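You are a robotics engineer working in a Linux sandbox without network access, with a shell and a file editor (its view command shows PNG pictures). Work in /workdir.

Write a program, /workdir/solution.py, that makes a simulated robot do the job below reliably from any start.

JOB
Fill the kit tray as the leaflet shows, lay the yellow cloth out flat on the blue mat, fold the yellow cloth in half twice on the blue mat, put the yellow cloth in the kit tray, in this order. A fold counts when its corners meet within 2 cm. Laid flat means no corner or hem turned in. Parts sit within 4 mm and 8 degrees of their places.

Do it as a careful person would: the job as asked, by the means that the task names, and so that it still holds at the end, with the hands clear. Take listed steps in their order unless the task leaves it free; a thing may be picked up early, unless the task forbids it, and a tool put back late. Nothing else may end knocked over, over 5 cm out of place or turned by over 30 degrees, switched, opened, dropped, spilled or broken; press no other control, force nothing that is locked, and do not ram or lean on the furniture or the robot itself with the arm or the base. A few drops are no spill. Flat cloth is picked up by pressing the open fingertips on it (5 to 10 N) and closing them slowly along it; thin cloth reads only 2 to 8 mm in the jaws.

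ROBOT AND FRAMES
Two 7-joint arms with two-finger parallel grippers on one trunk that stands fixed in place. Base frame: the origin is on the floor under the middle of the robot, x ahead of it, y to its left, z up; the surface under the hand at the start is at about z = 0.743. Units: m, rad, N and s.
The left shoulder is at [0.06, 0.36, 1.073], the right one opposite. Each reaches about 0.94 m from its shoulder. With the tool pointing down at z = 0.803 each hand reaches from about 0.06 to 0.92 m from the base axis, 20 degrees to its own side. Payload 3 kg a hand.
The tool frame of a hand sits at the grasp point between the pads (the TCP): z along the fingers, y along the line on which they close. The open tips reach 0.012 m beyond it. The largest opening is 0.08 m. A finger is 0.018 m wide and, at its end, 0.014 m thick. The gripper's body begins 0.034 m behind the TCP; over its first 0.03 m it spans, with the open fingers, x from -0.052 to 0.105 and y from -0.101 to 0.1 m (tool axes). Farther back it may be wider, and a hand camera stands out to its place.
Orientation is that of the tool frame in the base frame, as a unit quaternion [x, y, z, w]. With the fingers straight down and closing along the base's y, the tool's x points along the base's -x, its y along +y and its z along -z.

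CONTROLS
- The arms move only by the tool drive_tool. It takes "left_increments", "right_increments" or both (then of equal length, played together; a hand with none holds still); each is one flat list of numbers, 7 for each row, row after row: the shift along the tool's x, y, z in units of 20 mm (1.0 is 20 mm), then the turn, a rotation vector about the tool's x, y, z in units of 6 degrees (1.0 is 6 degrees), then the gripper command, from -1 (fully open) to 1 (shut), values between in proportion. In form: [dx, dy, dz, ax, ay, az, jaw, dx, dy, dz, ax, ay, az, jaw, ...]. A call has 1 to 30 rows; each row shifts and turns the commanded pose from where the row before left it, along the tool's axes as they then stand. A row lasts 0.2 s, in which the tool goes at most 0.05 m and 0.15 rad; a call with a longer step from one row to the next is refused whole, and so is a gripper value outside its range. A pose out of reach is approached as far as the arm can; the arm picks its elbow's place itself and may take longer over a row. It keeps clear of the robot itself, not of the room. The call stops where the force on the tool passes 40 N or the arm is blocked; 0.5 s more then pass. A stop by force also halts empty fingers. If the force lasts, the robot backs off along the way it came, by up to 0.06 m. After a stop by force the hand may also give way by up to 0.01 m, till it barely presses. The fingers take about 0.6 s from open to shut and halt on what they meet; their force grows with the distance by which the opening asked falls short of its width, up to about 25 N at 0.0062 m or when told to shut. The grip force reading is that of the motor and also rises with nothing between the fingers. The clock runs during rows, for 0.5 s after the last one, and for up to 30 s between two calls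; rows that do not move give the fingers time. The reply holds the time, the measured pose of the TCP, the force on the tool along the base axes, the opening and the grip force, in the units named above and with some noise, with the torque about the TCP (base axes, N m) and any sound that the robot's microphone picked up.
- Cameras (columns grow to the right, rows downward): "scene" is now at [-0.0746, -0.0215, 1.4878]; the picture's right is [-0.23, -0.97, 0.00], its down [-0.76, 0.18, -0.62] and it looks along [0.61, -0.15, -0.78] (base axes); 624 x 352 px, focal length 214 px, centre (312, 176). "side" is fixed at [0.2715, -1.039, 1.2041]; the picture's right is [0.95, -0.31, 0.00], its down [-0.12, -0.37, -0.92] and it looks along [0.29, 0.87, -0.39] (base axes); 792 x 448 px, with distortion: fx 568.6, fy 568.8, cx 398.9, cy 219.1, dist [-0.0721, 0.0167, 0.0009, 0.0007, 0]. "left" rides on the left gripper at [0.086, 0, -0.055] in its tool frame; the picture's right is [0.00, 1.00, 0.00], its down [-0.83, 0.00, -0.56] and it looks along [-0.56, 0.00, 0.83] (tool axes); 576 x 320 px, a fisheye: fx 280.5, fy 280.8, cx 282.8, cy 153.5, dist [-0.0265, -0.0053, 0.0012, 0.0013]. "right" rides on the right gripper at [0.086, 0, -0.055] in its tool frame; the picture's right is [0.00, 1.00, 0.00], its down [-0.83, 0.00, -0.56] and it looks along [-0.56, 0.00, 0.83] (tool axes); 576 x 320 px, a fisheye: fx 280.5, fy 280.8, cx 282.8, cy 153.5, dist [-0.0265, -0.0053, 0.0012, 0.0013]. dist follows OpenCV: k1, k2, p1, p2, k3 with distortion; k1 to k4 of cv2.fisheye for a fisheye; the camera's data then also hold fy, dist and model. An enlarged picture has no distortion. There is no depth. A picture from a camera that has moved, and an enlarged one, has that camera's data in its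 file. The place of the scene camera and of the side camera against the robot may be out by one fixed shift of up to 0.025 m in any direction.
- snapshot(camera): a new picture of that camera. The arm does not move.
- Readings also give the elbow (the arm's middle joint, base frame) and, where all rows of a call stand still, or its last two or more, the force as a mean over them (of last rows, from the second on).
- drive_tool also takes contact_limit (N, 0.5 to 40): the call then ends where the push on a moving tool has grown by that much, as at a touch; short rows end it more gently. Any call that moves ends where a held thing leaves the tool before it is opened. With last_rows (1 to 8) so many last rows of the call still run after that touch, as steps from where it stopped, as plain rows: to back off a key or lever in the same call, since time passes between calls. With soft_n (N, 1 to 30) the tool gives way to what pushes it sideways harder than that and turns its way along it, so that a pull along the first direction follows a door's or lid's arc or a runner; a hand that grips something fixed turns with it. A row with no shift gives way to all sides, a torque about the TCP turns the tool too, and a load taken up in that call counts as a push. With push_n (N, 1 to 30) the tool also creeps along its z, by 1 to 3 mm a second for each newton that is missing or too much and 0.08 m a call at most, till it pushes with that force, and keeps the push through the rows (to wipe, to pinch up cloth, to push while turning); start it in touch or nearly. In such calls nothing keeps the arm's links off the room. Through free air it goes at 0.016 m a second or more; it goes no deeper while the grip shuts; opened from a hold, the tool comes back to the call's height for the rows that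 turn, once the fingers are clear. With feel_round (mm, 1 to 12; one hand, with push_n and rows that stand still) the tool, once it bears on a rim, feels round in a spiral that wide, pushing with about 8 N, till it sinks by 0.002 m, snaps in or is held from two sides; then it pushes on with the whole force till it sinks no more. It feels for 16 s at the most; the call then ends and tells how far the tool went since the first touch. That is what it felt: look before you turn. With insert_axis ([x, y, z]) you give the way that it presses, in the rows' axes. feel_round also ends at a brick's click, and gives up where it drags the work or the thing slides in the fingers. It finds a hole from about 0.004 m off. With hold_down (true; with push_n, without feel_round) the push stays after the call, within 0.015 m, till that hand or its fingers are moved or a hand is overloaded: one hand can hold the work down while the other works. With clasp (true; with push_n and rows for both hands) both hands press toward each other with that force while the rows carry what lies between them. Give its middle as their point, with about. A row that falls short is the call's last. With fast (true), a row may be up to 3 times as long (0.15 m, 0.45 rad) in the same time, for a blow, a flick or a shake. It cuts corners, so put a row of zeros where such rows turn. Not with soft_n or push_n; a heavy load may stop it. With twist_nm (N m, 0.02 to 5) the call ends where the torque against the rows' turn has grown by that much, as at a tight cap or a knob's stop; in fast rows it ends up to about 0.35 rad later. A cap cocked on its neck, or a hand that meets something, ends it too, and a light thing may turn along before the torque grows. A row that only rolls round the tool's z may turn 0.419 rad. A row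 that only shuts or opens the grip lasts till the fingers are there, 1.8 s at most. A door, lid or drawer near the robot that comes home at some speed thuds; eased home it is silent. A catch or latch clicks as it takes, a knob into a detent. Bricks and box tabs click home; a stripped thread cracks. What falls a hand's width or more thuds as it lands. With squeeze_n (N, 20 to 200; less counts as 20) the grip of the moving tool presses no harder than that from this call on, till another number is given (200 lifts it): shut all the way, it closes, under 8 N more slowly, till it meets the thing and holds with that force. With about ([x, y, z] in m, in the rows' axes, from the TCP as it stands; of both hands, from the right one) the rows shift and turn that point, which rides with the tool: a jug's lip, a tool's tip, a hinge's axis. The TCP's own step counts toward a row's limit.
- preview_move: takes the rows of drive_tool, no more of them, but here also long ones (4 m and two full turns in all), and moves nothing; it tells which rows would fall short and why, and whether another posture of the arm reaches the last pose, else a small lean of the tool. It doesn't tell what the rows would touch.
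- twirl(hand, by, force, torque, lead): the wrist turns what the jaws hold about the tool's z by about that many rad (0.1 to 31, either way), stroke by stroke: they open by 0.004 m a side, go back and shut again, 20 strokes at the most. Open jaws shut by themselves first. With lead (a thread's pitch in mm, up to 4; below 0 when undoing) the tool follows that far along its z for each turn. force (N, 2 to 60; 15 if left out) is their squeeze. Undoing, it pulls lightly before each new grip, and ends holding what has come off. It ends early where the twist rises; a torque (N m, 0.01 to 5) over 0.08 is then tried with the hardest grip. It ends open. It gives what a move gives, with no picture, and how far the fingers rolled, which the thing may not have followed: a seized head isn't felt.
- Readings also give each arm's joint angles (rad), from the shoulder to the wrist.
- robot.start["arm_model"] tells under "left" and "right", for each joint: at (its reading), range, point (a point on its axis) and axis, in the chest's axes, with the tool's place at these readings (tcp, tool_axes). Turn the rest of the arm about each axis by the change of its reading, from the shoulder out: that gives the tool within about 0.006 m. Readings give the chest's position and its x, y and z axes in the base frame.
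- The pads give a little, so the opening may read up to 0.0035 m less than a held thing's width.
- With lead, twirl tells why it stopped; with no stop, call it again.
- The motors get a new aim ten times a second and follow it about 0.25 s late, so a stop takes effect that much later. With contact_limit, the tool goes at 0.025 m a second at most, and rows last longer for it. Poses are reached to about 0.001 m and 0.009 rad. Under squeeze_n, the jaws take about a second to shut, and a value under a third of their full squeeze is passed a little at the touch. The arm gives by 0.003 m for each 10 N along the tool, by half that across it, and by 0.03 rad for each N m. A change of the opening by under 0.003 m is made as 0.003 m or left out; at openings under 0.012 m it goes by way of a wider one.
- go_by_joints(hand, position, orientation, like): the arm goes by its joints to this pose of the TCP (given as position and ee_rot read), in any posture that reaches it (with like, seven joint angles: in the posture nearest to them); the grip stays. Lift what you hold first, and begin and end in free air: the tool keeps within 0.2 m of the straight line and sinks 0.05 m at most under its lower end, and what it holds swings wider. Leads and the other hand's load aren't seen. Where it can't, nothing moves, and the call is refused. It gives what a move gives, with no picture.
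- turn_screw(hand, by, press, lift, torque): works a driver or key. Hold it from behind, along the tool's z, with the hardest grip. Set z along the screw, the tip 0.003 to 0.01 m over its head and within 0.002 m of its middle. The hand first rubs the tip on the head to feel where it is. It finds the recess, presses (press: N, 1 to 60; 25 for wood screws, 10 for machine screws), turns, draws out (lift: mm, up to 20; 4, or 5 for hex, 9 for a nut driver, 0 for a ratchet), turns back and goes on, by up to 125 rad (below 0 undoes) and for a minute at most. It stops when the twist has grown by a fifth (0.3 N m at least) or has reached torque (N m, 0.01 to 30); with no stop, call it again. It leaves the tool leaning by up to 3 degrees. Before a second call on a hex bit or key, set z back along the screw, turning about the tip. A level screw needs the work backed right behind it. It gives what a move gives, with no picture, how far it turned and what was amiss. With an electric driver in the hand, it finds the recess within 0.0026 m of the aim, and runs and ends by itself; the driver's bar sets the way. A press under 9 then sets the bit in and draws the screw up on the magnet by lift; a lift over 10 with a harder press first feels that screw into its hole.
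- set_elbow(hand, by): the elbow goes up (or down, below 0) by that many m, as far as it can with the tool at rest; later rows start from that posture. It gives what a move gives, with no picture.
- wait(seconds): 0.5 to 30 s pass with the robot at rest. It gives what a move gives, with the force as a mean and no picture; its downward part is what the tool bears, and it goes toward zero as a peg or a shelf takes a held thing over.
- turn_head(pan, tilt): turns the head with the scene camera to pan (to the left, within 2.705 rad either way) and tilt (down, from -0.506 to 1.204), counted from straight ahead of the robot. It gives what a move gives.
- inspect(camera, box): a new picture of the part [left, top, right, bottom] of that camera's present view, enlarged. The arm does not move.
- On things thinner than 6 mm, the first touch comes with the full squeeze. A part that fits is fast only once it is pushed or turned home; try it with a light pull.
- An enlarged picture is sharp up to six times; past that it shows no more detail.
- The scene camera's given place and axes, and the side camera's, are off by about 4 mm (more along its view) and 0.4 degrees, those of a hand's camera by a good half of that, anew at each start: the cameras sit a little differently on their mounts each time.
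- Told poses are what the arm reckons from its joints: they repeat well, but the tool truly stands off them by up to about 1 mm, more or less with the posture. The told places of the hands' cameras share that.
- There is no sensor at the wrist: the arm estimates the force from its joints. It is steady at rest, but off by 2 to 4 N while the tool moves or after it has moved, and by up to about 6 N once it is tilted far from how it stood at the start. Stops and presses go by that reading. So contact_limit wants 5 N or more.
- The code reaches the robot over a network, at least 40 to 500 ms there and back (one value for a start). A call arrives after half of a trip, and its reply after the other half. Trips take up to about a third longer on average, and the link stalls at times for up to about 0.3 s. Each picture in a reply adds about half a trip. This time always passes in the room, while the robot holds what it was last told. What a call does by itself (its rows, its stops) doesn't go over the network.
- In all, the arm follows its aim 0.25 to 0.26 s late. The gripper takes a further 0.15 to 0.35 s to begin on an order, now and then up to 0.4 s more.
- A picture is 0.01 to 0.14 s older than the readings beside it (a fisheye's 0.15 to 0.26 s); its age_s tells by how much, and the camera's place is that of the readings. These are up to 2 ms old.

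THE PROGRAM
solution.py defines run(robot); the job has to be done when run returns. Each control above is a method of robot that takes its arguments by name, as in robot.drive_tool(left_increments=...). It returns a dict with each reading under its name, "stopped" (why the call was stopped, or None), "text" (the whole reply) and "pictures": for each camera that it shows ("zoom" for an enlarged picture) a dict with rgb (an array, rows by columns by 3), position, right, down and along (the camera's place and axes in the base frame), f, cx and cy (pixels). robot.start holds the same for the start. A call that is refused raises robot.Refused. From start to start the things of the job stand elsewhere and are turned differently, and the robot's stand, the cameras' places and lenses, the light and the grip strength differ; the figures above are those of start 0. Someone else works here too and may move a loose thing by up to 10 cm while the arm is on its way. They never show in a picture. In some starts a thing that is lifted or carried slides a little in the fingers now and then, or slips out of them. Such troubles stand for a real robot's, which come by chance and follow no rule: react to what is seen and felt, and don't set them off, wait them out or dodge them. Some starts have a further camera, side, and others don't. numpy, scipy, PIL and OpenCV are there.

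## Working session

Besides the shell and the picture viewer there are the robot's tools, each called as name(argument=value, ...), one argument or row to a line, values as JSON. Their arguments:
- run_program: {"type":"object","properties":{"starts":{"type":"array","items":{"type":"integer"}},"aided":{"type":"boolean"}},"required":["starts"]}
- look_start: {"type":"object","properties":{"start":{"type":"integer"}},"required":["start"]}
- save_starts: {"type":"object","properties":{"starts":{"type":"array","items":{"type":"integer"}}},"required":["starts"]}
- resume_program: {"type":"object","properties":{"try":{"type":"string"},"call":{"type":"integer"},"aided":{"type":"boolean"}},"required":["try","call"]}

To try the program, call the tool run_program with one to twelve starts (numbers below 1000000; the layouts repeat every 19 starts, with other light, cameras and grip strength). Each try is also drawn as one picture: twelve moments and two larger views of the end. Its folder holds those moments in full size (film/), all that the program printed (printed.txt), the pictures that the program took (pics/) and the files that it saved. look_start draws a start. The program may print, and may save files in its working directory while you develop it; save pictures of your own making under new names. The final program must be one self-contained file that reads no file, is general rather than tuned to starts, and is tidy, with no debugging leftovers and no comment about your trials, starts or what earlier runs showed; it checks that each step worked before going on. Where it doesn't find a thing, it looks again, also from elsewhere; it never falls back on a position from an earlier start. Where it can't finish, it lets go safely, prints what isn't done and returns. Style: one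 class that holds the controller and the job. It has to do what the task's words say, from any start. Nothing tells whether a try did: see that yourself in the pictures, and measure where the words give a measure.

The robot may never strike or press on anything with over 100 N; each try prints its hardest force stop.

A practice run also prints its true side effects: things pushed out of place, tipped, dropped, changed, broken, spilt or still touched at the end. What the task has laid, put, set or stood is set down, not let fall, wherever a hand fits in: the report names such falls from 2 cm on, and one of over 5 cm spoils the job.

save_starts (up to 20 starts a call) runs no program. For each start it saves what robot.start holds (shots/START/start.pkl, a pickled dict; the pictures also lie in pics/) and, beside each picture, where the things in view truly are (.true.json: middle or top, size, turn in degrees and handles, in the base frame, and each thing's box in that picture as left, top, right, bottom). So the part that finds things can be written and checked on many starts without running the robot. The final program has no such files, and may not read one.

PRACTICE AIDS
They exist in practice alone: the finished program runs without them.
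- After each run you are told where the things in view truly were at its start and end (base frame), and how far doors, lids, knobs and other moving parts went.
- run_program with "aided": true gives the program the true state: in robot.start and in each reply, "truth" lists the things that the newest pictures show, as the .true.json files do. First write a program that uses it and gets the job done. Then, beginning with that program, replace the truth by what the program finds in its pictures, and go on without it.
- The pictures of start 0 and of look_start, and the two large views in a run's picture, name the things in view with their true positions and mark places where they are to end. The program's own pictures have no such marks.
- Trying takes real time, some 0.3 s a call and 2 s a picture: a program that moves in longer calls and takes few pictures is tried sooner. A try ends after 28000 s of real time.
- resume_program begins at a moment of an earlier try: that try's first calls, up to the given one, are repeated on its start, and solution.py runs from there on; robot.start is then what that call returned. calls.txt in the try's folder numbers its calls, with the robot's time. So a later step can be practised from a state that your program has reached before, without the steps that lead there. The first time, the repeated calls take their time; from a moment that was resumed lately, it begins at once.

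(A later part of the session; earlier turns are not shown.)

```bash
cd /workdir; cat dev/job.py
```

```text
"""Fills the kit tray, lays the cloth flat, folds it twice and puts it in the tray."""
import cv2
import numpy as np
from scipy.spatial.transform import Rotation

HANDS = ('left', 'right')
SHOULDER = {'left': np.array([0.06, 0.36]), 'right': np.array([0.06, -0.36])}
EASY_YAW = {'left': -65, 'right': 50}
EASY_JOINTS = [0.0, -0.15, 0.0, 2.35, 0.0, 0.9, 0.0]
CAMERA_PLACE = np.array([0.086, 0.0, -0.055])
CAMERA_AXIS = np.array([-0.56, 0.0, 0.83])
CLOSE_BOX = (173, 43, 393, 263)
CLOTH_BOX = (110, 0, 456, 250)
CLOSE = 0.19
STRAIGHT_DOWN = -34
TIPS = 0.012

TABLE, MAT, TRAY_FLOOR, RACK, RIM, POST = 0.740, 0.743, 0.744, 0.762, 0.780, 0.778
FUSES = ('yellow', 'blue', 'red', 'green')
TAPE = 'purple'
PARTS = FUSES + (TAPE,)
MAT_SIDES, TRAY_SIDES = (0.42, 0.40), (0.308, 0.228)
CARRY, CARRY_STEP = 0.797, 0.025
SIDE = 0.30
CLOTH_TOP = MAT + 0.002
TOUCH = 0.7565
SWING = ((0.14, 1), (0.55, 1), (0.96, 1), (0.65, 0.79), (0.38, 0.38), (0.14, 0.12), (0.07, 0.08), (0, 0.06), (0, 0.03), (0, 0))
TRAIL = ((0, 0.42), (0.12, 0.385), (0.24, 0.32), (0.35, 0.23), (0.44, 0.125), (0.51, 0.04), (0.56, 0.018))
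UNROLL = ((3, 0.05), (2, 0.05), (1.6, 0.3), (1.1, 0.6), (0.3, 0.55), (0.3, 0.1))
BITE, HEM, TILT = 0.039, {1: 0.04, 2: 0.032}, 1.2
THICKNESS = {1: {'left': 0.0024, 'right': 0.0024}, 2: {'left': 0.011, 'right': 0.005}}
STROKE = ((0.005, 0), (0.02, 0.005), (0.032, 0.002))
ARC = ((0.09, 0.08), (0.25, 0.25), (0.5, 0.38), (0.8, 0.25), (0.96, 0.07), (1, 0.01))
CLOTH_PLACE = -0.04
INTO_TRAY = ((0.075, 0.915), (0.075, 0.87), (0.03, 0.845), (0, 0.81), (0, 0.79))
RELAY = np.array([-0.1, 0.08])
FUSE_RADIUS, FUSE_HEIGHT, FUSE_GRIP = 0.011, 0.050, 0.034
TAPE_RADIUS, TAPE_HEIGHT, TAPE_GRIP = 0.028, 0.019, 0.020

# hue, half range of the hue, least saturation; in pictures balanced on the table top
COLOURS = {'yellow': (45, 15, 0.54), 'red': (3, 16, 0.42), 'green': (128, 36, 0.30),
           'blue': (219, 22, 0.22), 'purple': (280, 28, 0.28)}
TABLE_COLOUR = np.array([1.0, 0.883, 0.68])


class Job:
    """The controller of both arms, the picture analysis and the steps of the job."""

    def __init__(self, robot):
        self.robot = robot
        self.state = dict(robot.start)
        self.aim, self.opening = {}, {}
        for hand in HANDS:
            self.settle(hand, True)
            self.opening[hand] = self.width(hand) if self.width(hand) > 0.012 else 0.0
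        self.gain = {hand: np.ones(3) for hand in HANDS}
        self.camera_shift = {hand: np.zeros(3) for hand in HANDS}
        self.mat = self.tray = None
        self.seats, self.parts, self.last_seen, self.mistaken, self.seated = {}, {}, {}, {}, []
        self.balanced, self.calibrated = dict.fromkeys(HANDS, False), dict.fromkeys(HANDS, False)

    # ------------------------------------------------------------------ geometry

    @staticmethod
    def unit(v):
        return v / np.maximum(np.linalg.norm(v, axis=-1, keepdims=True), 1e-9)

    @staticmethod
    def heading(angle):
        return np.array([np.cos(np.radians(angle)), np.sin(np.radians(angle))])

    @staticmethod
    def angle(v):
        return float(np.degrees(np.arctan2(v[1], v[0])))

    @staticmethod
    def nearest(angle, wanted, period=180):
        """The angle, changed by whole periods, that lies nearest to the wanted one."""
        return wanted + (angle - wanted + period / 2) % period - period / 2

    @staticmethod
    def tool(yaw, pitch=0.0, roll=0.0):
        """Fingers down; the camera faces against yaw, pitch leans the wrist that way, roll lifts the finger at yaw + 90."""
        return Rotation.from_euler('ZYX', [yaw, -pitch, roll], degrees=True) * Rotation.from_quat([0, 1, 0, 0])

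    # ------------------------------------------------------------------ controller

    def call(self, name, **arguments):
        reply = getattr(self.robot, name)(**arguments)
        self.state.update(reply)
        return reply

    def position(self, hand):
        return np.array(self.state[hand + '_position'])

    def width(self, hand):
        return self.state[hand + '_gripper_width']

    def settle(self, hand, turned):
        """Takes the measured place as the commanded one, and the measured turn too if it has left the aim."""
        turn = Rotation.from_quat(self.state[hand + '_ee_rot'])
        if not turned and (turn * self.aim[hand][2].inv()).magnitude() < 0.025:
            self.aim[hand] = (self.position(hand), *self.aim[hand][1:])
            return
        yaw, pitch, roll = (turn * self.tool(0).inv()).as_euler('ZYX', degrees=True)
        self.aim[hand] = (self.position(hand), (self.nearest(yaw, EASY_YAW[hand], 360), -pitch, roll), turn)

    def move(self, *legs, step=0.04, rest=0, **options):
        """Drives through the legs and tells whether the hands arrived.

        A leg gives each hand a dict with some of at, yaw, pitch, roll and jaws, and may set its step or rows.
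        """
        hands = [hand for hand in HANDS if any(hand in leg for leg in legs)]
        now = {h: np.r_[self.aim[h][0], self.aim[h][1], self.opening[h]] for h in hands}
        path = {hand: [] for hand in hands}
        for leg in legs:
            goal, rows = {}, 1
            for hand in hands:
                wish, old = leg.get(hand, {}), now[hand]
                goal[hand] = new = np.r_[wish.get('at', old[:3]), [
                    wish.get(name, value) for name, value in zip(('yaw', 'pitch', 'roll', 'jaws'), old[3:])]]
                rows = max(rows, np.linalg.norm(new[:3] - old[:3]) / leg.get('step', step),
                           np.linalg.norm(new[3:6] - old[3:6]) / 8.0)
            rows = leg.get('rows', int(np.ceil(rows - 1e-6)))
            for hand in hands:
                path[hand] += list(np.linspace(now[hand], goal[hand], rows + 1)[1:])
            now = goal
        for hand in hands:
            path[hand] += [now[hand]] * rest
        for first in range(0, len(path[hands[0]]), 30):
            rows = {hand + '_increments': self.increments(hand, path[hand][first:first + 30]) for hand in hands}
            reply = self.call('drive_tool', **rows, **options)
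            stopped = reply['stopped'] or ''
            off = {hand: np.linalg.norm(self.position(hand) - self.aim[hand][0]) for hand in hands}
            for hand in hands:
                if stopped or off[hand] > 0.0012:
                    self.settle(hand, 'now the measured one' in stopped)
            if stopped or max(off.values()) > 0.012 and 'push_n' not in options:
                return False
        return True

    def reach(self, hand, **wish):
        """Moves one hand through free air and takes out what it is then still off."""
        self.move({hand: wish})
        for _ in range(2):
            off = np.linalg.norm(self.position(hand) - wish['at'])
            if off > 0.0007 and not self.state['stopped']:
                self.settle(hand, False)
                self.move({hand: wish})
        return np.linalg.norm(self.position(hand) - wish['at']) < 0.003

    def increments(self, hand, poses):
        rows = []
        for pose in poses:
            at, _, turn = self.aim[hand]
            new = self.tool(*pose[3:6])
            rows += [*turn.inv().apply(pose[:3] - at) / 0.02, *(turn.inv() * new).as_rotvec() / np.radians(6),
                     np.clip(1 - pose[6] / 0.04, -1, 1)]
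            self.aim[hand], self.opening[hand] = (pose[:3], tuple(pose[3:6]), new), pose[6]
        return [float(value) for value in rows]

    def raised(self, hand, z):
        """A leg's entry that takes the hand straight up to z, if it is lower."""
        at = self.aim[hand][0]
        return dict(at=[at[0], at[1], max(at[2], z)])

    def aside(self, hand):
        """A leg's entry for the place where a hand waits, out of the other one's way."""
        if hand == 'left':
            return dict(at=[0.48, 0.44, 1.12], yaw=0, pitch=0, roll=0)
        return dict(at=[0.45, -0.45, 1.08], yaw=0, pitch=0, roll=0)

    # ------------------------------------------------------------------ pictures

    def picture(self, hand, box=None):
        if box is None:
            picture = dict(self.call('snapshot', camera=hand)['pictures'][hand])
        else:
            picture = dict(self.call('inspect', camera=hand, box=list(box))['pictures']['zoom'])
        picture['position'] = picture['position'] + self.aim[hand][2].apply(self.camera_shift[hand])
        picture['rgb'] = np.float32(picture['rgb'] * self.gain[hand])
        return picture

    def viewpoint(self, point, distance, yaw, pitch):
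        """A leg's entry that has the hand's camera look at the point."""
        at = np.asarray(point) - self.tool(yaw, pitch).apply(CAMERA_PLACE + distance * CAMERA_AXIS)
        return dict(at=at, yaw=yaw, pitch=pitch, roll=0)

    def balance(self, hand, picture):
        """Sets the camera's colour gains so that the table top has its usual colour."""
        hue, saturation, value = cv2.split(cv2.cvtColor(picture['rgb'], cv2.COLOR_RGB2HSV))
        table = (hue > 18) & (hue < 58) & (saturation > 0.15) & (saturation < 0.52) & (value > 45)
        if table.mean() > 0.03:
            gain = 150 * TABLE_COLOUR / np.median(picture['rgb'][table], axis=0)
            self.gain[hand] = self.gain[hand] * gain
            picture['rgb'] = np.float32(picture['rgb'] * gain)
            self.balanced[hand] = True

    @staticmethod
    def project(picture, points):
        ray = np.asarray(points, float) - picture['position']
        x, y, z = ray @ picture['right'], ray @ picture['down'], ray @ picture['along']
        if picture.get('model') == 'fisheye':
            radius = np.hypot(x, y) + 1e-9
            angle = np.arctan2(radius, z)
            scale = angle * (1 + sum(k * angle ** (2 * i + 2) for i, k in enumerate(picture['dist']))) / radius
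        else:
            scale = 1 / np.maximum(z, 1e-6)
        return np.stack([picture['cx'] + picture['f'] * x * scale,
                         picture['cy'] + picture.get('fy', picture['f']) * y * scale], -1)

    @staticmethod
    def grid(centre, half, cell):
        """The x and y of the cells of a square map."""
        steps = np.arange(-round(half / cell), round(half / cell) + 1) * cell
        return np.stack(np.meshgrid(centre[0] + steps, centre[1] + steps, indexing='ij'), -1)

    def plan(self, picture, grid, z, layer=None):
        """The picture, or a layer made of it, as a map of the level plane at z."""
        pixels = np.float32(self.project(picture, np.dstack([grid, np.full(grid.shape[:2], z)])))
        return cv2.remap(picture['rgb'] if layer is None else layer, pixels - 0.5, None, cv2.INTER_LINEAR)

    @staticmethod
    def tint(rgb, colour):
        """From 0 to 1 for each pixel: how well it has the colour."""
        hue, saturation, value = cv2.split(cv2.cvtColor(cv2.GaussianBlur(rgb, (0, 0), 0.7), cv2.COLOR_RGB2HSV))
        if colour == 'grey':
            return np.clip((0.30 - saturation) / 0.14, 0, 1) * np.clip((value - 70) / 30, 0, 1)
        middle, spread, least = COLOURS[colour]
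        off = np.abs((hue - middle + 180) % 360 - 180)
        return (np.clip(2.5 - 2 * off / spread, 0, 1) * np.clip(0.5 + (saturation - least) / 0.16, 0, 1)
                * np.clip((value - 15) / 20, 0, 1))

    @staticmethod
    def ring_mean(layer, cell, inner, outer):
        """The mean of the map over a ring round each cell."""
        n = int(outer / cell) + 1
        radius = np.hypot(*np.mgrid[-n:n + 1, -n:n + 1])
        kernel = np.clip(outer / cell + 0.5 - radius, 0, 1)
        if inner:
            kernel *= np.clip(radius - inner / cell + 0.5, 0, 1)
        return cv2.filter2D(layer, -1, np.float32(kernel / kernel.sum()))

    @staticmethod
    def peak(score, grid):
        """The place and the height of the map's highest peak."""
        i, j = np.unravel_index(np.argmax(score), score.shape)
        near = np.s_[max(i - 4, 0):i + 5, max(j - 4, 0):j + 5]
        weight = np.clip(score[near] - (score[i, j] - 0.08), 0, None)
        return np.tensordot(weight, grid[near], 2) / weight.sum(), float(score[i, j])

    # ------------------------------------------------------------------ finding things

    def rectangle(self, picture, colour, z, sides):
        """The middle and the turn of the rectangle of this colour and size (along x, along y), or None."""
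        grid = self.grid(picture['position'], 0.7, 0.002)
        mask = np.uint8(self.plan(picture, grid, z, self.tint(picture['rgb'], colour)) > 0.4)
        mask = cv2.morphologyEx(mask, cv2.MORPH_CLOSE, np.ones((3, 3), np.uint8))
        for contour in cv2.findContours(mask, cv2.RETR_EXTERNAL, cv2.CHAIN_APPROX_NONE)[0]:
            if cv2.contourArea(contour) * 0.002 ** 2 > 0.5 * sides[0] * sides[1]:
                middle, size, turn = cv2.minAreaRect(np.float32(grid[contour[:, 0, 1], contour[:, 0, 0]]))
                if np.abs(np.sort(size) - np.sort(sides)).max() < 0.03:
                    return np.array(middle), self.nearest(turn, 0, 90)
        return None

    def fuse_score(self, picture, colour, grid, floor):
        """How well a fuse of this colour, standing on the floor at each cell, fits the picture."""
        cell = grid[1, 0, 0] - grid[0, 0, 0]
        tint = self.tint(picture['rgb'], colour)
        levels = [self.plan(picture, grid, floor + height, tint) for height in (0.020, 0.028, 0.036)]
        body = np.min([self.ring_mean(level, cell, 0.005, 0.009) for level in levels], axis=0)
        around = self.ring_mean(levels[1], cell, 0.02, 0.026)
        grey = self.plan(picture, grid, floor + FUSE_HEIGHT, self.tint(picture['rgb'], 'grey'))
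        top = self.plan(picture, grid, floor + FUSE_HEIGHT, tint)
        tip = self.ring_mean(grey * (1 - top), cell, 0, 0.004) - 0.5 * self.ring_mean(grey, cell, 0.006, 0.009)
        return body * (0.45 * (1 - around) + 0.8 * np.clip(tip, 0, 1))

    def lying_fuse(self, picture, colour, grid, floor, free=True):
        """The middle, the score and the tip's direction of the best fit of a fuse that lies on its side."""
        cell = grid[1, 0, 0] - grid[0, 0, 0]
        vivid = self.tint(picture['rgb'], colour) * np.clip(np.ptp(picture['rgb'], axis=2) / 90, 0, 1.2)
        vivid, grey = (self.plan(picture, grid, floor + FUSE_RADIUS, layer)
                       for layer in (vivid, self.tint(picture['rgb'], 'grey')))
        offsets = self.grid((0, 0), 0.036, cell)
        scores = []
        for direction in range(0, 360, 10):
            along, across = offsets @ self.heading(direction), np.abs(offsets @ self.heading(direction + 90))

            def mean(layer, start, end, inner, outer):
                kernel = np.float32((along > start) & (along < end) & (across >= inner) & (across < outer))
                return cv2.filter2D(layer, -1, kernel / kernel.sum())

            body = np.minimum(mean(vivid, -0.02, -0.008, 0, 0.01), mean(vivid, -0.002, 0.014, 0, 0.008))
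            outside = (mean(vivid, -0.02, 0.01, 0.012, 0.018) + mean(vivid, -0.03, -0.021, 0, 0.011)
                       + mean(vivid, 0.015, 0.026, 0.008, 0.014)) / 3
< truncated lines 296-344 >
...ct(pitch=0)}, {hand: dict(view, pitch=0)}]
        self.move(*legs, {hand: view}, rest=2)
        return self.picture(hand, CLOSE_BOX)

    def find_rectangle(self, colour, z, sides, spots):
        """Looks from above one spot after the other till the whole rectangle is seen."""
        for spot in spots:
            for _ in range(2):
                picture = self.overview('right', spot)
                found = self.rectangle(picture, colour, z, sides)
                if found is not None and np.linalg.norm(found[0] - spot) < 0.12:
                    return found
                grid = self.grid(spot, 0.45, 0.005)
                share = self.ring_mean(self.plan(picture, grid, z, self.tint(picture['rgb'], colour)), 0.005, 0, 0.15)
                middle, score = self.peak(share, grid)
                if score < 0.4:
                    break
                spot = middle if found is None else found[0]
        raise LookupError(f'nothing {colour} of {sides[0]} by {sides[1]} m is to be seen')

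    def find_mat(self):
        spots = [(0.58, -0.07), (0.45, -0.2), (0.65, 0.05)]
        if self.mat is not None:
            spots.insert(0, self.mat)
        self.mat, _ = self.find_rectangle('blue', MAT, MAT_SIDES, np.array(spots))

    def find_tray(self):
        first = self.mat + [0, -0.35] if self.tray is None else self.tray
        spots = np.array([first, (0.55, -0.4), (0.45, -0.55), (0.6, -0.25)])
        self.tray, self.tray_turn = self.find_rectangle('red', RIM, TRAY_SIDES, spots)

    def calibrate(self, hand, point, score, yaw):
        """Corrects the camera's place by what it sees of one thing from two opposite sides."""
        seen = []
        for side in (yaw - 180, yaw):
            picture = self.close_look(hand, point, side, STRAIGHT_DOWN)
            grid = self.grid(point, 0.02, 0.0005)
            seen.append(self.peak(score(picture, grid), grid))
        error = (seen[1][0] - seen[0][0]) / 2
        if min(seen[0][1], seen[1][1]) > 0.3 and np.linalg.norm(error) < 0.008 and abs(self.aim[hand][1][0] - yaw) < 5:
            self.camera_shift[hand] = self.camera_shift[hand] - self.aim[hand][2].inv().apply([*error, 0])
            self.calibrated[hand] = True

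    def find_seats(self):
        """Finds the tray, and in it the four rings and the post."""
        for _ in range(3):
            self.find_tray()
            picture = self.picture('right', (143, 33, 423, 313))
            grid = self.grid(self.tray, 0.17, 0.001)
            found = {c: self.peak(self.seat_score(picture, c, grid), grid) for c in PARTS}
            self.seats.update({c: spot for c, (spot, score) in found.items() if score > 0.3})
            if len(self.seats) == len(PARTS):
                break
        else:
            raise LookupError('the rings and the post of the tray are not to be seen')
        if not self.calibrated['right']:
            self.calibrate('right', [*self.seats['yellow'], RACK],
                           lambda picture, grid: self.seat_score(picture, 'yellow', grid), 90)

    def find_parts(self, hand, spot, wanted):
        """Notes the loose parts, and the cloth, that are seen from above the spot."""
        picture = self.overview(hand, spot, (123, 0, 443, 300))
        grid = self.grid(spot, 0.3, 0.001)
        coarse = grid[::5, ::5]
        self.cloth_cells = coarse[self.plan(picture, coarse, 0.76, self.tint(picture['rgb'], 'yellow')) > 0.5]
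        for colour in PARTS[len(self.seated):]:
            free = np.ones(grid.shape[:2], bool)
            for place in [*self.seats.values(), *self.mistaken.get(colour, [])]:
                free &= np.linalg.norm(grid - place, axis=-1) > 0.02
            place, score = self.peak(self.part_score(picture, colour, grid, TABLE + 0.001) * free, grid)
            if score < 0.55 and colour == wanted != TAPE:
                middle, fit, _ = self.lying_fuse(picture, colour, grid[::2, ::2], TABLE, free[::2, ::2])
                if fit > score:
                    place, score = middle, fit
            if score > (0.35 if colour == wanted else 0.55):
                self.parts[colour] = place

    def floor(self, spot):
        """The height of what a thing at this spot stands on."""
        if np.all(np.abs(spot - self.tray) < np.array(TRAY_SIDES) / 2):
            return TRAY_FLOOR
        return MAT if np.all(np.abs(spot - self.mat) < np.array(MAT_SIDES) / 2) else TABLE

    # ------------------------------------------------------------------ the kit

    def use(self, hand):
        """Takes the other hand out of the way."""
        other = HANDS[hand == 'left']
        if np.linalg.norm(self.aim[other][0] - self.aside(other)['at']) > 0.02:
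            self.park(other)

    def is_twisted(self, hand):
        return abs(self.state[hand + '_joint angles'][2]) > 1.2

    def park(self, hand):
        """Takes the hand to where it waits, and the arm back to its usual posture."""
        self.move({hand: self.raised(hand, 0.9)}, {hand: self.aside(hand)}, step=0.05)
        if not self.is_twisted(hand):
            return
        try:
            self.call('go_by_joints', hand=hand, position=list(self.aim[hand][0]),
                      orientation=list(self.aim[hand][2].as_quat()), like=EASY_JOINTS)
        except self.robot.Refused:
            return
        self.settle(hand, True)

    def fill_tray(self):
        self.find_seats()
        for colour in PARTS:
            if not any(self.advance(colour) for _ in range(16)):
                raise LookupError(f'the {colour} part could not be put in its place')
            self.seated.append(colour)

    def advance(self, colour):
        """Takes the part one step toward its seat, and tells whether it now sits there."""
        if not self.search(colour):
            self.mistaken.clear()
            return False
        hand = 'right' if np.linalg.norm(self.parts[colour] - SHOULDER['right']) < 0.74 else 'left'
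        self.use(hand)
        spot, direction = self.locate(hand, colour)
        if spot is None:
            return False
        if direction is not None:
            if hand == 'right' and np.linalg.norm(spot - self.mat - RELAY) < 0.08 and 55 < direction < 125:
                self.stand_up(colour, spot, direction)
            else:
                self.lay_ready(hand, colour, spot, direction)
        elif self.pick(hand, colour, spot):
            if hand == 'right':
                return self.insert(colour) and self.is_seated(colour)
            self.set_down(hand, colour, TAPE_GRIP if colour == TAPE else FUSE_GRIP)
        return False

    def search(self, colour):
        """Looks for a part where it was last, then over the whole table."""
        spots = [self.mat + offset for offset in ((-0.08, 0.36), (0, 0), (0, -0.35), (0.1, 0.45), (-0.18, 0.2))]
        if colour in self.last_seen:
            spots.insert(0, self.last_seen[colour])
        for spot in spots:
            if colour not in self.parts:
                spot = np.clip(spot, [0.35, -0.55], [0.7, self.mat[1] + 0.5])
                hand = 'left' if spot[1] > self.mat[1] + 0.15 else 'right'
                self.use(hand)
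                self.find_parts(hand, spot, colour)
        return colour in self.parts

    def free_yaw(self, hand, colour):
        """The turn of the hand that keeps the open fingers farthest from the part's neighbours."""
        spot = self.parts[colour]
        others = [place for c, place in self.parts.items() if c not in (colour, TAPE)]
        cloth = self.cloth_cells[np.linalg.norm(self.cloth_cells - spot, axis=1) > 0.018]
        best = self.angle(spot - SHOULDER[hand]) + (0 if hand == 'left' else 20)

        def room(yaw):
            fingers = spot + np.outer([-0.045, -0.03, 0.03, 0.045], self.heading(yaw + 90))
            gaps = [np.linalg.norm(fingers - place, axis=1).min() - FUSE_RADIUS for place in others]
            if len(cloth):
                gaps.append(np.linalg.norm(fingers[:, None] - cloth, axis=2).min() + 0.005)
            if self.floor(spot) == TRAY_FLOOR:
                gaps.append((np.array(TRAY_SIDES) / 2 - np.abs(fingers - self.tray)).min())
            return min(gaps + [0.035]) - 1e-5 * abs(yaw - best)

        return max(best + np.arange(-90, 90, 10), key=room)

    def locate(self, hand, colour):
        """Looks at the part from just above: its place or None, and for a fallen fuse its tip's direction."""
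        yaw = self.free_yaw(hand, colour)
        spot = self.last_seen[colour] = self.parts.pop(colour)
        for _ in range(3):
            floor = self.floor(spot)
            height = TAPE_HEIGHT if colour == TAPE else FUSE_HEIGHT
            picture = self.close_look(hand, [*spot, floor + height], yaw, 0, jaws=0.08)
            grid = self.grid(spot, 0.06, 0.0005)
            seen, score = self.peak(self.part_score(picture, colour, grid, floor), grid)
            if score < 0.85 and colour != TAPE:
                picture = self.close_look(hand, [*spot, floor + 0.03], yaw, self.steepest(hand, spot, 0.64, 0.8))
                middle, fit, direction = self.lying_fuse(picture, colour, self.grid(spot, 0.06, 0.001), floor)
                seen, score = self.peak(self.part_score(picture, colour, grid, floor), grid)
                if fit > max(score, 0.5):
                    return middle, direction
            if score < 0.45:
                break
            if np.linalg.norm(seen - spot) < 0.015:
                return seen, None
            spot = seen
        self.mistaken.setdefault(colour, []).append(spot)
        return None, None

    def holds(self, hand, colour):
        """Whether the part is in the jaws; if not, the place is noted for the search."""
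        diameter = 2 * (TAPE_RADIUS if colour == TAPE else FUSE_RADIUS)
        if self.opening[hand] == 0 and diameter - 0.006 < self.width(hand) < diameter + 0.004:
            return True
        self.last_seen[colour] = self.position(hand)[:2]
        self.mistaken.clear()
        return False

    def let_go(self, hand, jaws):
        self.move({hand: dict(jaws=jaws)}, rest=1)
        self.move({hand: self.raised(hand, 0.86)}, step=0.02)

    def take(self, hand, colour, at, **pose):
        """Comes down on a part, grips it and lifts it."""
        jaws = 0.08 if colour == TAPE else 0.044
        if (self.reach(hand, at=np.add(at, [0, 0, 0.042]), jaws=jaws, **pose)
                and self.move({hand: dict(at=at)}, step=0.005, contact_limit=9)):
            self.move({hand: dict(jaws=0.0)}, rest=2)
        if self.holds(hand, colour):
            self.move({hand: self.raised(hand, at[2] + CARRY - TABLE)}, step=0.02)
        if self.holds(hand, colour):
            return True
        self.let_go(hand, jaws)
        return False

    def pick(self, hand, colour, spot):
        return self.take(hand, colour, [*spot, self.floor(spot) + (TAPE_GRIP if colour == TAPE else FUSE_GRIP)], pitch=0)

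    def set_down(self, hand, colour, grip, **pose):
        """Puts the held part on the mat, where both hands can take it."""
        spots = [self.mat + RELAY + offset for offset in ((0, 0), (0, -0.07), (0.06, -0.03))]
        spot = max(spots, key=lambda s: min([0.09] + [np.linalg.norm(s - p) for p in self.parts.values()]))
        self.move({hand: dict(at=[*spot, CARRY + grip], **pose)}, step=CARRY_STEP)
        if self.holds(hand, colour):
            self.move({hand: dict(at=[*spot, MAT + grip + 0.02])})
            self.move({hand: dict(at=[*spot, MAT + grip - 0.003])}, step=0.003, contact_limit=6)
            self.parts[colour] = spot
        self.let_go(hand, 0.08 if colour == TAPE else 0.044)

    def lay_ready(self, hand, colour, middle, direction):
        """Lays a fallen fuse on the mat with its tip to the left, ready to be stood up."""
        turn = self.nearest(90 - direction, 0, 360)
        yaw = self.nearest(direction, EASY_YAW[hand] - turn / 2)
        if self.take(hand, colour, [*middle, self.floor(middle) + 0.015], yaw=yaw, pitch=0):
            self.set_down(hand, colour, 0.015, yaw=yaw + turn)

    def stand_up(self, colour, middle, direction):
        """Grips a fallen fuse with the hand leaning over its tip, and leans the hand the other way."""
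        if self.take('right', colour, [*middle + 0.009 * self.heading(direction), MAT + 0.017], yaw=direction, pitch=-42):
            self.set_down('right', colour, 0.037, pitch=35)

    def insert(self, colour):
        """Carries the held part to the rack and puts it in its ring or over the post."""
        hand, tape = 'right', colour == TAPE
        grip = TAPE_GRIP if tape else FUSE_GRIP
        self.move({hand: dict(at=[*self.mat + [0, -0.1], CARRY + grip], yaw=90)}, step=CARRY_STEP)
        for _ in range(3):
            if not self.holds(hand, colour):
                return False
            seat = self.seats[colour]
            picture = self.close_look(hand, [*seat + [0, 0.02], POST if tape else RACK], 90, STRAIGHT_DOWN)
            if not self.holds(hand, colour):
                return False
            grid = self.grid(seat, 0.015, 0.0005)
            seat, score = self.peak(self.seat_score(picture, colour, grid), grid)
            if score < 0.3:
                self.set_down(hand, colour, grip)
                self.find_seats()
                return False
            self.seats[colour] = seat
            self.move({hand: dict(at=[*seat, RACK + grip + 0.04], pitch=0)})
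            if not self.holds(hand, colour):
                return False
            if self.lower_tape(seat) if tape else self.lower_fuse(seat):
                self.let_go(hand, 0.066 if tape else 0.032)
                self.last_seen[colour] = seat
                return True
            self.move({hand: self.raised(hand, 0.84)}, step=0.02)
        self.set_down(hand, colour, grip)
        return False

    def lower_fuse(self, seat):
        hand, home = 'right', TRAY_FLOOR + FUSE_GRIP
        self.reach(hand, at=[*seat, home + 0.035])
        self.move({hand: dict(at=[*seat, home - 0.002])}, step=0.003, contact_limit=6)
        if self.position(hand)[2] > home + 0.011:
            self.move({hand: {}, 'rows': 10}, push_n=9, feel_round=5)
        return self.position(hand)[2] < home + 0.012

    def lower_tape(self, seat):
        hand, lowest = 'right', RIM + TIPS + 0.0015
        self.reach(hand, at=[*seat, lowest + 0.02])
        self.move({hand: dict(at=[*seat, lowest])}, step=0.003, contact_limit=6)
        return self.position(hand)[2] < lowest + 0.002

    def is_seated(self, colour):
        floor, height = (RACK, TAPE_HEIGHT) if colour == TAPE else (TRAY_FLOOR, FUSE_HEIGHT)
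        seat = self.seats[colour]
        picture = self.close_look('right', [*seat, floor + height], 0, 0, jaws=0.08)
        grid = self.grid(seat, 0.03, 0.0005)
        spot, score = self.peak(self.part_score(picture, colour, grid, floor), grid)
        return score > 0.35 and np.linalg.norm(spot - seat) < 0.009
```

```bash
cd /workdir; cat dev/top.py dev/hook.py dev/chook.py dev/fx.py dev/d2.py dev/d3.py; cat dev/mk.sh dev/mkr.sh dev/ev.sh dev/res.sh
```

```text
    # ------------------------------------------------------------------ the whole job

    def check_kit(self):
        """Makes sure that the parts still sit in their places."""
        self.use('right')
        self.find_tray()
        self.seated = [colour for colour in PARTS if self.is_seated(colour)]
        if len(self.seated) < len(PARTS):
            raise LookupError('not all parts sit in their places any more')

    def retire(self):
        """Sets down what the hands still hold and takes them clear."""
        for hand in HANDS:
            at = self.aim[hand][0]
            if self.holds_cloth(hand):
                self.move({hand: dict(at=[at[0], at[1], min(at[2], 0.775)])}, step=0.005, contact_limit=6)
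                self.let_go(hand, 0.08)
        self.part()
        for hand in HANDS:
            self.use(hand)

    def work(self):
        steps = {'fill the tray': self.fill_tray, 'lay out, fold and stow the cloth': self.pack_cloth,
                 'check the tray': self.check_kit}
        try:
            self.use('right')
            self.find_mat()
            for name in list(steps):
                steps[name]()
                del steps[name]
        except (LookupError, self.robot.Refused) as trouble:
            print(f'Not done: {"; ".join(steps)} ({trouble}).')
        try:
            self.retire()
        except self.robot.Refused as trouble:
            print(f'Not done: take the hands clear ({trouble}).')


def run(robot):
    Job(robot).work()


import builtins, functools, traceback, pickle, time as _time
_log=open('log.txt','w'); _depth=[0]
def print(*a): builtins.print('  '*_depth[0],*a,file=_log); _log.flush()
def _f(v):
    if isinstance(v,np.ndarray): return str(np.round(v,4).tolist()) if v.size<14 else f'arr{v.shape}'
    if isinstance(v,(float,np.floating)): return '%.4g'%v
    if isinstance(v,dict): return 'pic' if 'rgb' in v else '{'+','.join(f'{k}:{_f(x)}' for k,x in v.items())+'}'
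    if isinstance(v,(list,tuple)): return '('+','.join(_f(x) for x in v)+')' if len(v)<12 else f'list{len(v)}'
    return 'fn' if callable(v) else str(v)
def trace(*names):
    for n in names:
        raw=Job.__dict__[n]; static=isinstance(raw,staticmethod); f=raw.__func__ if static else raw
        def w(self,*a,_f0=f,_n=n,_s=static,**k):
            print(f'{_n}',*map(_f,a),f"t={self.state['time']:.0f} c={self.ncall}"); _depth[0]+=1
            try: r=_f0(*a,**k) if _s else _f0(self,*a,**k)
            finally: _depth[0]-=1
            if r is not None: print(f' {_n} ->',_f(r))
            return r
        setattr(Job,n,w)
Job.ncall=0
_call=Job.call
def call(self,name,**k):
    r=_call(self,name,**k); self.ncall+=name!='preview_move'
    if name not in('snapshot','inspect') and (r.get('stopped') or 'push_n' in k or 'contact_limit' in k):
        hs=[h for h in HANDS if h+'_increments' in k]
        print('~',self.ncall,{a:b for a,b in k.items() if 'incr' not in a},(r['stopped'] or '')[:75],*[f"{h[0]}{r[h+'_position']} F{r[h+'_contact_force']} w{r[h+'_gripper_width']}" for h in hs])
        if 'feel_round' in k: print(r['text'][:400])
    return r
Job.call=call
_move=Job.move
def move(self,*l,**k):
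    r=_move(self,*l,**k)
    if not r and not self.state['stopped']: print('SHORT',_f(l[-1]),self.state['left_position'],self.state['right_position'])
    return r
Job.move=move
_peak=Job.peak
def peak(s,g):
    r=_peak(s,g); print('peak',_f(r)); return r
Job.peak=staticmethod(peak)
def truth(J,name,key=None):
    tr=J.state.get('truth') or []
    for t in (tr['things'] if isinstance(tr,dict) else tr):
        if t['name'].startswith(name) and (key is None or key in t): return t
def run(robot):
    J=Job(robot); t0=_time.time()
    try: dev(J)
    except Exception: _depth[0]=0; print(traceback.format_exc()); builtins.print('EXC',traceback.format_exc()[-200:])
    print('end t',J.state['time'],'calls',J.ncall,'real',round(_time.time()-t0))

Job.nv=0; Job.tag=''
def spread(t):
    k=np.array(t['own_corners'])[:,:2]; D=np.linalg.norm(k[:,None]-k[None],axis=2)
    return [round(D[i,j]*1000) for i,j in((0,1),(2,3),(1,2),(0,3),(0,2),(1,3))]
_outline=Job.outline
def outline(self,pic,centre,*a,**k):
    r=_outline(self,pic,centre,*a,**k); t=truth(self,'yellow cloth'); c=self.mat+[0,0.04] if abs(centre[1]-self.mat[1])<0.2 else centre
    self.dc=c; g=self.grid(c,0.27,0.001); im=np.ascontiguousarray(np.uint8(np.clip(self.plan(pic,g,CLOTH_TOP),0,255))[::-1,::-1,::-1])
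    if t:
        for i,kk in enumerate(t['own_corners']): q=px(self,kk); cv2.circle(im,q,4,(0,0,255),1); cv2.putText(im,str(i),(q[0]+6,q[1]),0,0.9,(0,0,255),2)
    area=0 if r is None else cv2.contourArea(np.float32(r))/0.09
    self.nv+=1; cv2.putText(im,f"{self.nv} {self.tag} {area:.2f}",(5,32),0,1.1,(255,255,255),2); self.im=im; cv2.imwrite(f'v{self.nv:02d}.png',im)
    print(f'VIEW {self.nv} {self.tag} c={self.ncall} area {area:.3f}',t and (t['lies_open'],spread(t),t['top_z']),'j3',self.state['left_joint angles'][2],self.state['right_joint angles'][2])
    pickle.dump(dict(outline=r,truth=t,mat=self.mat,pic={**pic,'rgb':np.uint8(np.clip(pic['rgb'],0,255))}),open(f'o{self.nv:02d}.pkl','wb'))
    return r
Job.outline=outline
def px(J,k): return (int((J.dc[1]+0.27-k[1])*1000),int((J.dc[0]+0.27-k[0])*1000))
_pinch=Job.pinch
def pinch(self,grips,jaws=0.045,*a,**k):
    if self.nv:
        for h,(p,yaw) in grips.items(): d=self.heading(yaw+90)*jaws/2; cv2.line(self.im,px(self,p-d),px(self,p+d),(0,255,0),3)
        cv2.imwrite(f'v{self.nv:02d}.png',self.im)
    r=_pinch(self,grips,jaws,*a,**k); print('pinch ->',r,[self.width(h) for h in grips]); return r
Job.pinch=pinch
def clear_parts(J):
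    P=[truth(J,c+(' tape' if c==TAPE else ' service')) for c in PARTS]
    J.use('right'); J.find_mat(); J.tray=J.mat+[-0.03,-0.345]; J.tray_turn=0; J.seats={'yellow':J.tray+[0.11,-0.0145]}
    J.calibrate('right',[*J.seats['yellow'],RACK],lambda p,g:J.seat_score(p,'yellow',g),90); J.use('left')
    J.cloth_cells=np.zeros((0,2)); J.parts={c:np.array(t['centre'][:2]) for c,t in zip(PARTS,P) if t}
    for i,c in enumerate(list(J.parts)):
        p=J.parts[c]; yaw=J.free_yaw('left',c); del J.parts[c]; z=0.76 if c==TAPE else 0.774; q=np.array([max(J.mat[0]-0.17,0.36)+0.06*i,J.mat[1]+0.68])
        L=lambda p,z,**k:{'left':dict(at=[*p,z],**k)}
        J.move(L(p,0.86,yaw=yaw,pitch=0,jaws=0.08 if c==TAPE else 0.044),dict(L(p,z),step=0.03),{'left':dict(jaws=0)},step=0.05,rest=2)
        J.move(L(p,0.85),L(np.maximum(p,[0.36,-1]),0.85),L(q,0.85,yaw=-90),L(q,z+0.006),{'left':dict(jaws=0.08)},L(q,0.87),step=0.05)
    print('STATE',dict(mat=J.mat.tolist(),shift=J.camera_shift['right'].tolist(),gain=J.gain['right'].tolist()))
def restore(J,st):
    J.mat=np.array(st['mat']); J.tray=J.mat+[-0.03,-0.345]; J.tray_turn=0; J.camera_shift['right']=np.array(st['shift']); J.gain['right']=np.array(st['gain']); J.balanced['right']=True
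    if 'tray' in st: J.tray=np.array(st['tray']); J.tray_turn=st['turn']; J.seats={k:np.array(v) for k,v in st['seats'].items()}

def look(J,tag):
    J.use('right'); J.tag=tag; o=J.see_cloth(); J.tag=''; return o
def area(o): return cv2.contourArea(np.float32(o))/0.09

def find(J):
    o=look(J,'T1')
    if o is None or o[:,1].mean()>J.mat[1]+0.17:
        c=J.mat+[0.1,0.3] if o is None else o.mean(0); J.use('left'); o=J.see_cloth('left',c-J.mat)
    return o
def state(run):
    import ast
    return ast.literal_eval([l for l in open(f'/workdir/runs/{run}/log.txt') if 'STATE' in l][0].split('STATE')[1].strip())
Job.ns=0
def closeup(J,p,tag,yaw=0,pitch=-10):
    pic=J.close_look('right',[*p,0.745],yaw,pitch,jaws=0.08); im=np.ascontiguousarray(np.uint8(np.clip(pic['rgb'],0,255))[...,::-1]); t=truth(J,'yellow cloth')
    if t:
        for i,k in enumerate(t['own_corners']): q=tuple(int(v) for v in J.project(pic,k)); cv2.circle(im,q,5,(0,0,255),1)
    h,w=im.shape[:2]; s=min(h,w)//3; im=cv2.resize(im[h//2-s:h//2+s,w//2-s:w//2+s],(300,300)); cv2.putText(im,tag,(5,25),0,0.8,(255,255,255),2); J.ns+=1; cv2.imwrite(f's{J.ns:02d}.png',im)
def own(J):
    J.call('snapshot',camera='scene'); t=truth(J,'yellow cloth'); return np.array(t['own_corners'])
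Job.debug=lambda J,tag:None
def sidecam(J,tag,p,half=0.2,cam='scene'):
    sc=dict(J.call('snapshot',camera=cam)['pictures'][cam]); H,W=sc['rgb'].shape[:2]
    p=np.array(p,float); u=J.project(sc,p); r=half/np.linalg.norm(p-sc['position'])*sc['f']
    box=[int(np.clip(v,0,m)) for v,m in zip([u[0]-r,u[1]-r,u[0]+r,u[1]+r],[W,H,W,H])]
    im=np.ascontiguousarray(J.call('inspect',camera=cam,box=box)['pictures']['zoom']['rgb'][...,::-1]); t=truth(J,'yellow cloth')
    h,w=im.shape[:2]; s=min(h,w)//2; im=cv2.resize(im[h//2-s:h//2+s,w//2-s:w//2+s],(400,400))
    cv2.putText(im,tag,(10,24),0,0.8,(0,0,255),2); J.ns+=1; cv2.imwrite(f's{J.ns:02d}.png',im); print(tag,J.position('left'),J.position('right'),t and t['own_corners'])

for _n in ('unroll','smooth','turn_over','unfold'):
    def _w(self,o,*a,_f0=getattr(Job,_n),_n=_n):
        r=_f0(self,o,*a); self.tag=_n[:2]+(str(a[0]) if a else ''); return r
    setattr(Job,_n,_w)
def gaps(J):
    k=np.array(truth(J,'yellow cloth')['own_corners'])[:,:2]; D=np.linalg.norm(k[:,None]-k[None],axis=2)
    return sorted(int(D[i,j]*1000) for i in range(4) for j in range(i))
def show(J,tag,k0=None):
    k=own(J); print('RES',tag,' | '.join('%d %d z%d'%(*(1000*(k[i,:2]-(0 if k0 is None else k0[i,:2]))),1000*(k[i,2]-.744)) for i in range(4))); return k
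def prof(J,tag,hands=HANDS,box=(208,170,358,300)):
    ims=[]
    for h in hands:
        pic=J.call('inspect',camera=h,box=list(box))['pictures']['zoom']; im=np.ascontiguousarray(pic['rgb'][...,::-1]); t=truth(J,'yellow cloth')
        if t:
            for k in t['own_corners']: q=tuple(int(v) for v in np.clip(J.project(pic,k),-999,9999)); cv2.circle(im,q,5,(0,0,255),2)
        im=cv2.resize(im,(460,int(460*im.shape[0]/im.shape[1])),interpolation=cv2.INTER_AREA); ims.append(im[:,::-1] if h=="left" else im)
    im=np.ascontiguousarray(np.vstack([i[40:40+460//len(ims)] if len(ims)>1 else i for i in ims])); cv2.putText(im,tag,(5,24),0,0.8,(0,0,255),2); J.ns+=1; cv2.imwrite(f's{J.ns:02d}.png',im)
def rel(J,k,P,n,tag):
    a=np.array([-n[1],n[0]])
    print('RES',tag,' | '.join('%d %d z%d'%(1000*(q[:2]-p)@n,1000*(q[:2]-p)@a,1000*(q[2]-.744)) for q,p in zip(k,P)))
def handcam(J,h,tag):
    im=np.ascontiguousarray(J.call('inspect',camera=h,box=[163,70,403,310])['pictures']['zoom']['rgb'][...,::-1]); im=cv2.resize(im,(300,300))
    cv2.putText(im,tag,(5,24),0,0.7,(0,0,255),2); J.ns+=1; cv2.imwrite(f's{J.ns:02d}.png',im)
_fo,_bi,_la=Job.fold_over,Job.bite,Job.land
Job.cams=False; Job.F=None
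def fold_over(J,grips,targets,layers):
    k=np.array(truth(J,'yellow cloth')['own_corners']); n=J.unit(sum(targets[h]-grips[h][0] for h in grips)); a=np.array([-n[1],n[0]])
    o=np.argsort(k[:,:2]@n); key=(lambda i:k[i,1]) if layers==1 else (lambda i:k[i,2]); o=[*sorted(o[:2],key=key),*sorted(o[2:],key=key)]
    hs=['right','left'] if layers==1 else ['right']*2; J.F=(o,n,[grips[h][0] for h in hs],[targets[h] for h in hs],layers)
    rel(J,k[o],J.F[2]+J.F[3],n,f'F{layers} before'); _fo(J,grips,targets,layers); rel(J,own(J)[o],J.F[3]*2,n,'   free'); J.F=None
def bite(J,grips,*a):
    r=_bi(J,grips,*a); print('pinch ->',r,[J.width(h) for h in grips])
    if J.cams: handcam(J,'right','bite')
    if J.F: rel(J,own(J)[J.F[0]],J.F[2]+J.F[3],J.F[1],'   bitten')
    return r
def land(J,*a):
    if J.cams: handcam(J,'right','down')
    if J.F: rel(J,own(J)[J.F[0]],J.F[3]*2,J.F[1],'   down')
    return _la(J,*a)
Job.fold_over,Job.bite,Job.land=fold_over,bite,land
trace('unfold','turn_over','smooth','unroll','fold','park','stow','fetch','lay_flat','advance','check_kit')
def dev(J):
    _fc=J.find_cloth
    def fc():
        if J.state['time']>J.t0+800 and not J.flat: raise LookupError('time')
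        return _fc()
    J.find_cloth=fc; J.flat=False
    _lf=J.lay_flat
    def lf():
        J.flat=False; _lf(); t=truth(J,'yellow cloth'); print('RES flat',t['lies_open'],spread(t),'t',int(J.state['time']),'c',J.ncall); J.flat=True
    J.lay_flat=lf
    _fo=J.fold
    def fo(n):
        r=_fo(n); print(f'RES f{n}',r,gaps(J)[:2] if n==1 else gaps(J)[-1],'c',J.ncall); return r
    J.fold=fo
    _pc=J.pack_cloth
    def pc():
        J.t0=J.state['time']; print('RES kit t',int(J.t0),'c',J.ncall)
        print('STATE',dict(mat=J.mat.tolist(),shift=J.camera_shift['right'].tolist(),gain=J.gain['right'].tolist(),tray=J.tray.tolist(),turn=J.tray_turn,seats={k:v.tolist() for k,v in J.seats.items()}))
        _pc(); print('RES DONE',gaps(J)[-1])
    J.pack_cloth=pc
    J.work()
def dev(J):
    restore(J,ST); chain(J,90)
cd /workdir/dev; cat job.py cloth.py top.py hook.py chook.py fx.py $1.py > /workdir/solution.py; python3 -m py_compile /workdir/solution.py
cd /workdir/dev; cat job.py cloth.py top.py hook.py chook.py fx.py fb.py $1.py > /workdir/solution.py; echo "ST=$(grep -h STATE /workdir/runs/$2/log.txt | sed 's/.*STATE//')" >> /workdir/solution.py; python3 -m py_compile /workdir/solution.py
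cd /workdir; for d in $(ls -d runs/$1_start* | sort -t t -k3 -n); do echo "${d##*start}: $(grep -E 'Not done|length|SHORT|pinch ->|left the|passed its|blocked|Error|apart|^ *RES|^end|^ *(unroll|smooth|fetch|turn_over|unfold) arr' $d/log.txt | sed -E 's/.*length (0\.[0-9]{3}).*/L\1/; s/.*apart 0\.([0-9]{1,3})[0-9]* 0\.([0-9]{1,3})[0-9]* (.).*/A\1-\2\3/; s/.*pinch -> T.*/p/; s/.*pinch -> F[a-z]* (.*)/pF\1/; s/.*SHORT.*/SHORT/; s/.*left the tool.*/LOST/; s/.*passed its.*/FORCE/; s/.*blocked.*/BLOCK/; s/^ *RES//; s/^ *(unroll|fetch|smooth|turn_over|unfold|fold) arr[^)]*\) ?(-?[0-9]?).*/\1\2/' | tr '\n' ' ')"; done
cd /workdir; r=$(ls runs | tail -1); echo $r; grep -E "RES|Error|line |SHORT|left the|passed its|blocked|jam|pinch ->|folded|missing" runs/$r/log.txt | cut -c1-200
python3 - $r ${1:-310} ${2:-6} <<'PY'
import sys,glob,cv2,os,numpy as np
run,w,per=sys.argv[1],int(sys.argv[2]),int(sys.argv[3]); fs=sorted(glob.glob(f'/workdir/runs/{run}/v[0-9]*.png'))+sorted(glob.glob(f'/workdir/runs/{run}/s[0-9]*.png'))
ims=[cv2.imread(f) for f in fs]; ims=[cv2.resize(i,(w,int(w*i.shape[0]/i.shape[1])),interpolation=cv2.INTER_AREA) for i in ims]
H=max(i.shape[0] for i in ims); ims=[np.pad(i,((0,H-i.shape[0]+4),(0,2),(0,0))) for i in ims]; ims+=[np.zeros_like(ims[0])]*(-len(ims)%per)
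cv2.imwrite('/workdir/dev/m.png',np.vstack([np.hstack(ims[i:i+per]) for i in range(0,len(ims),per)]))
PY
```

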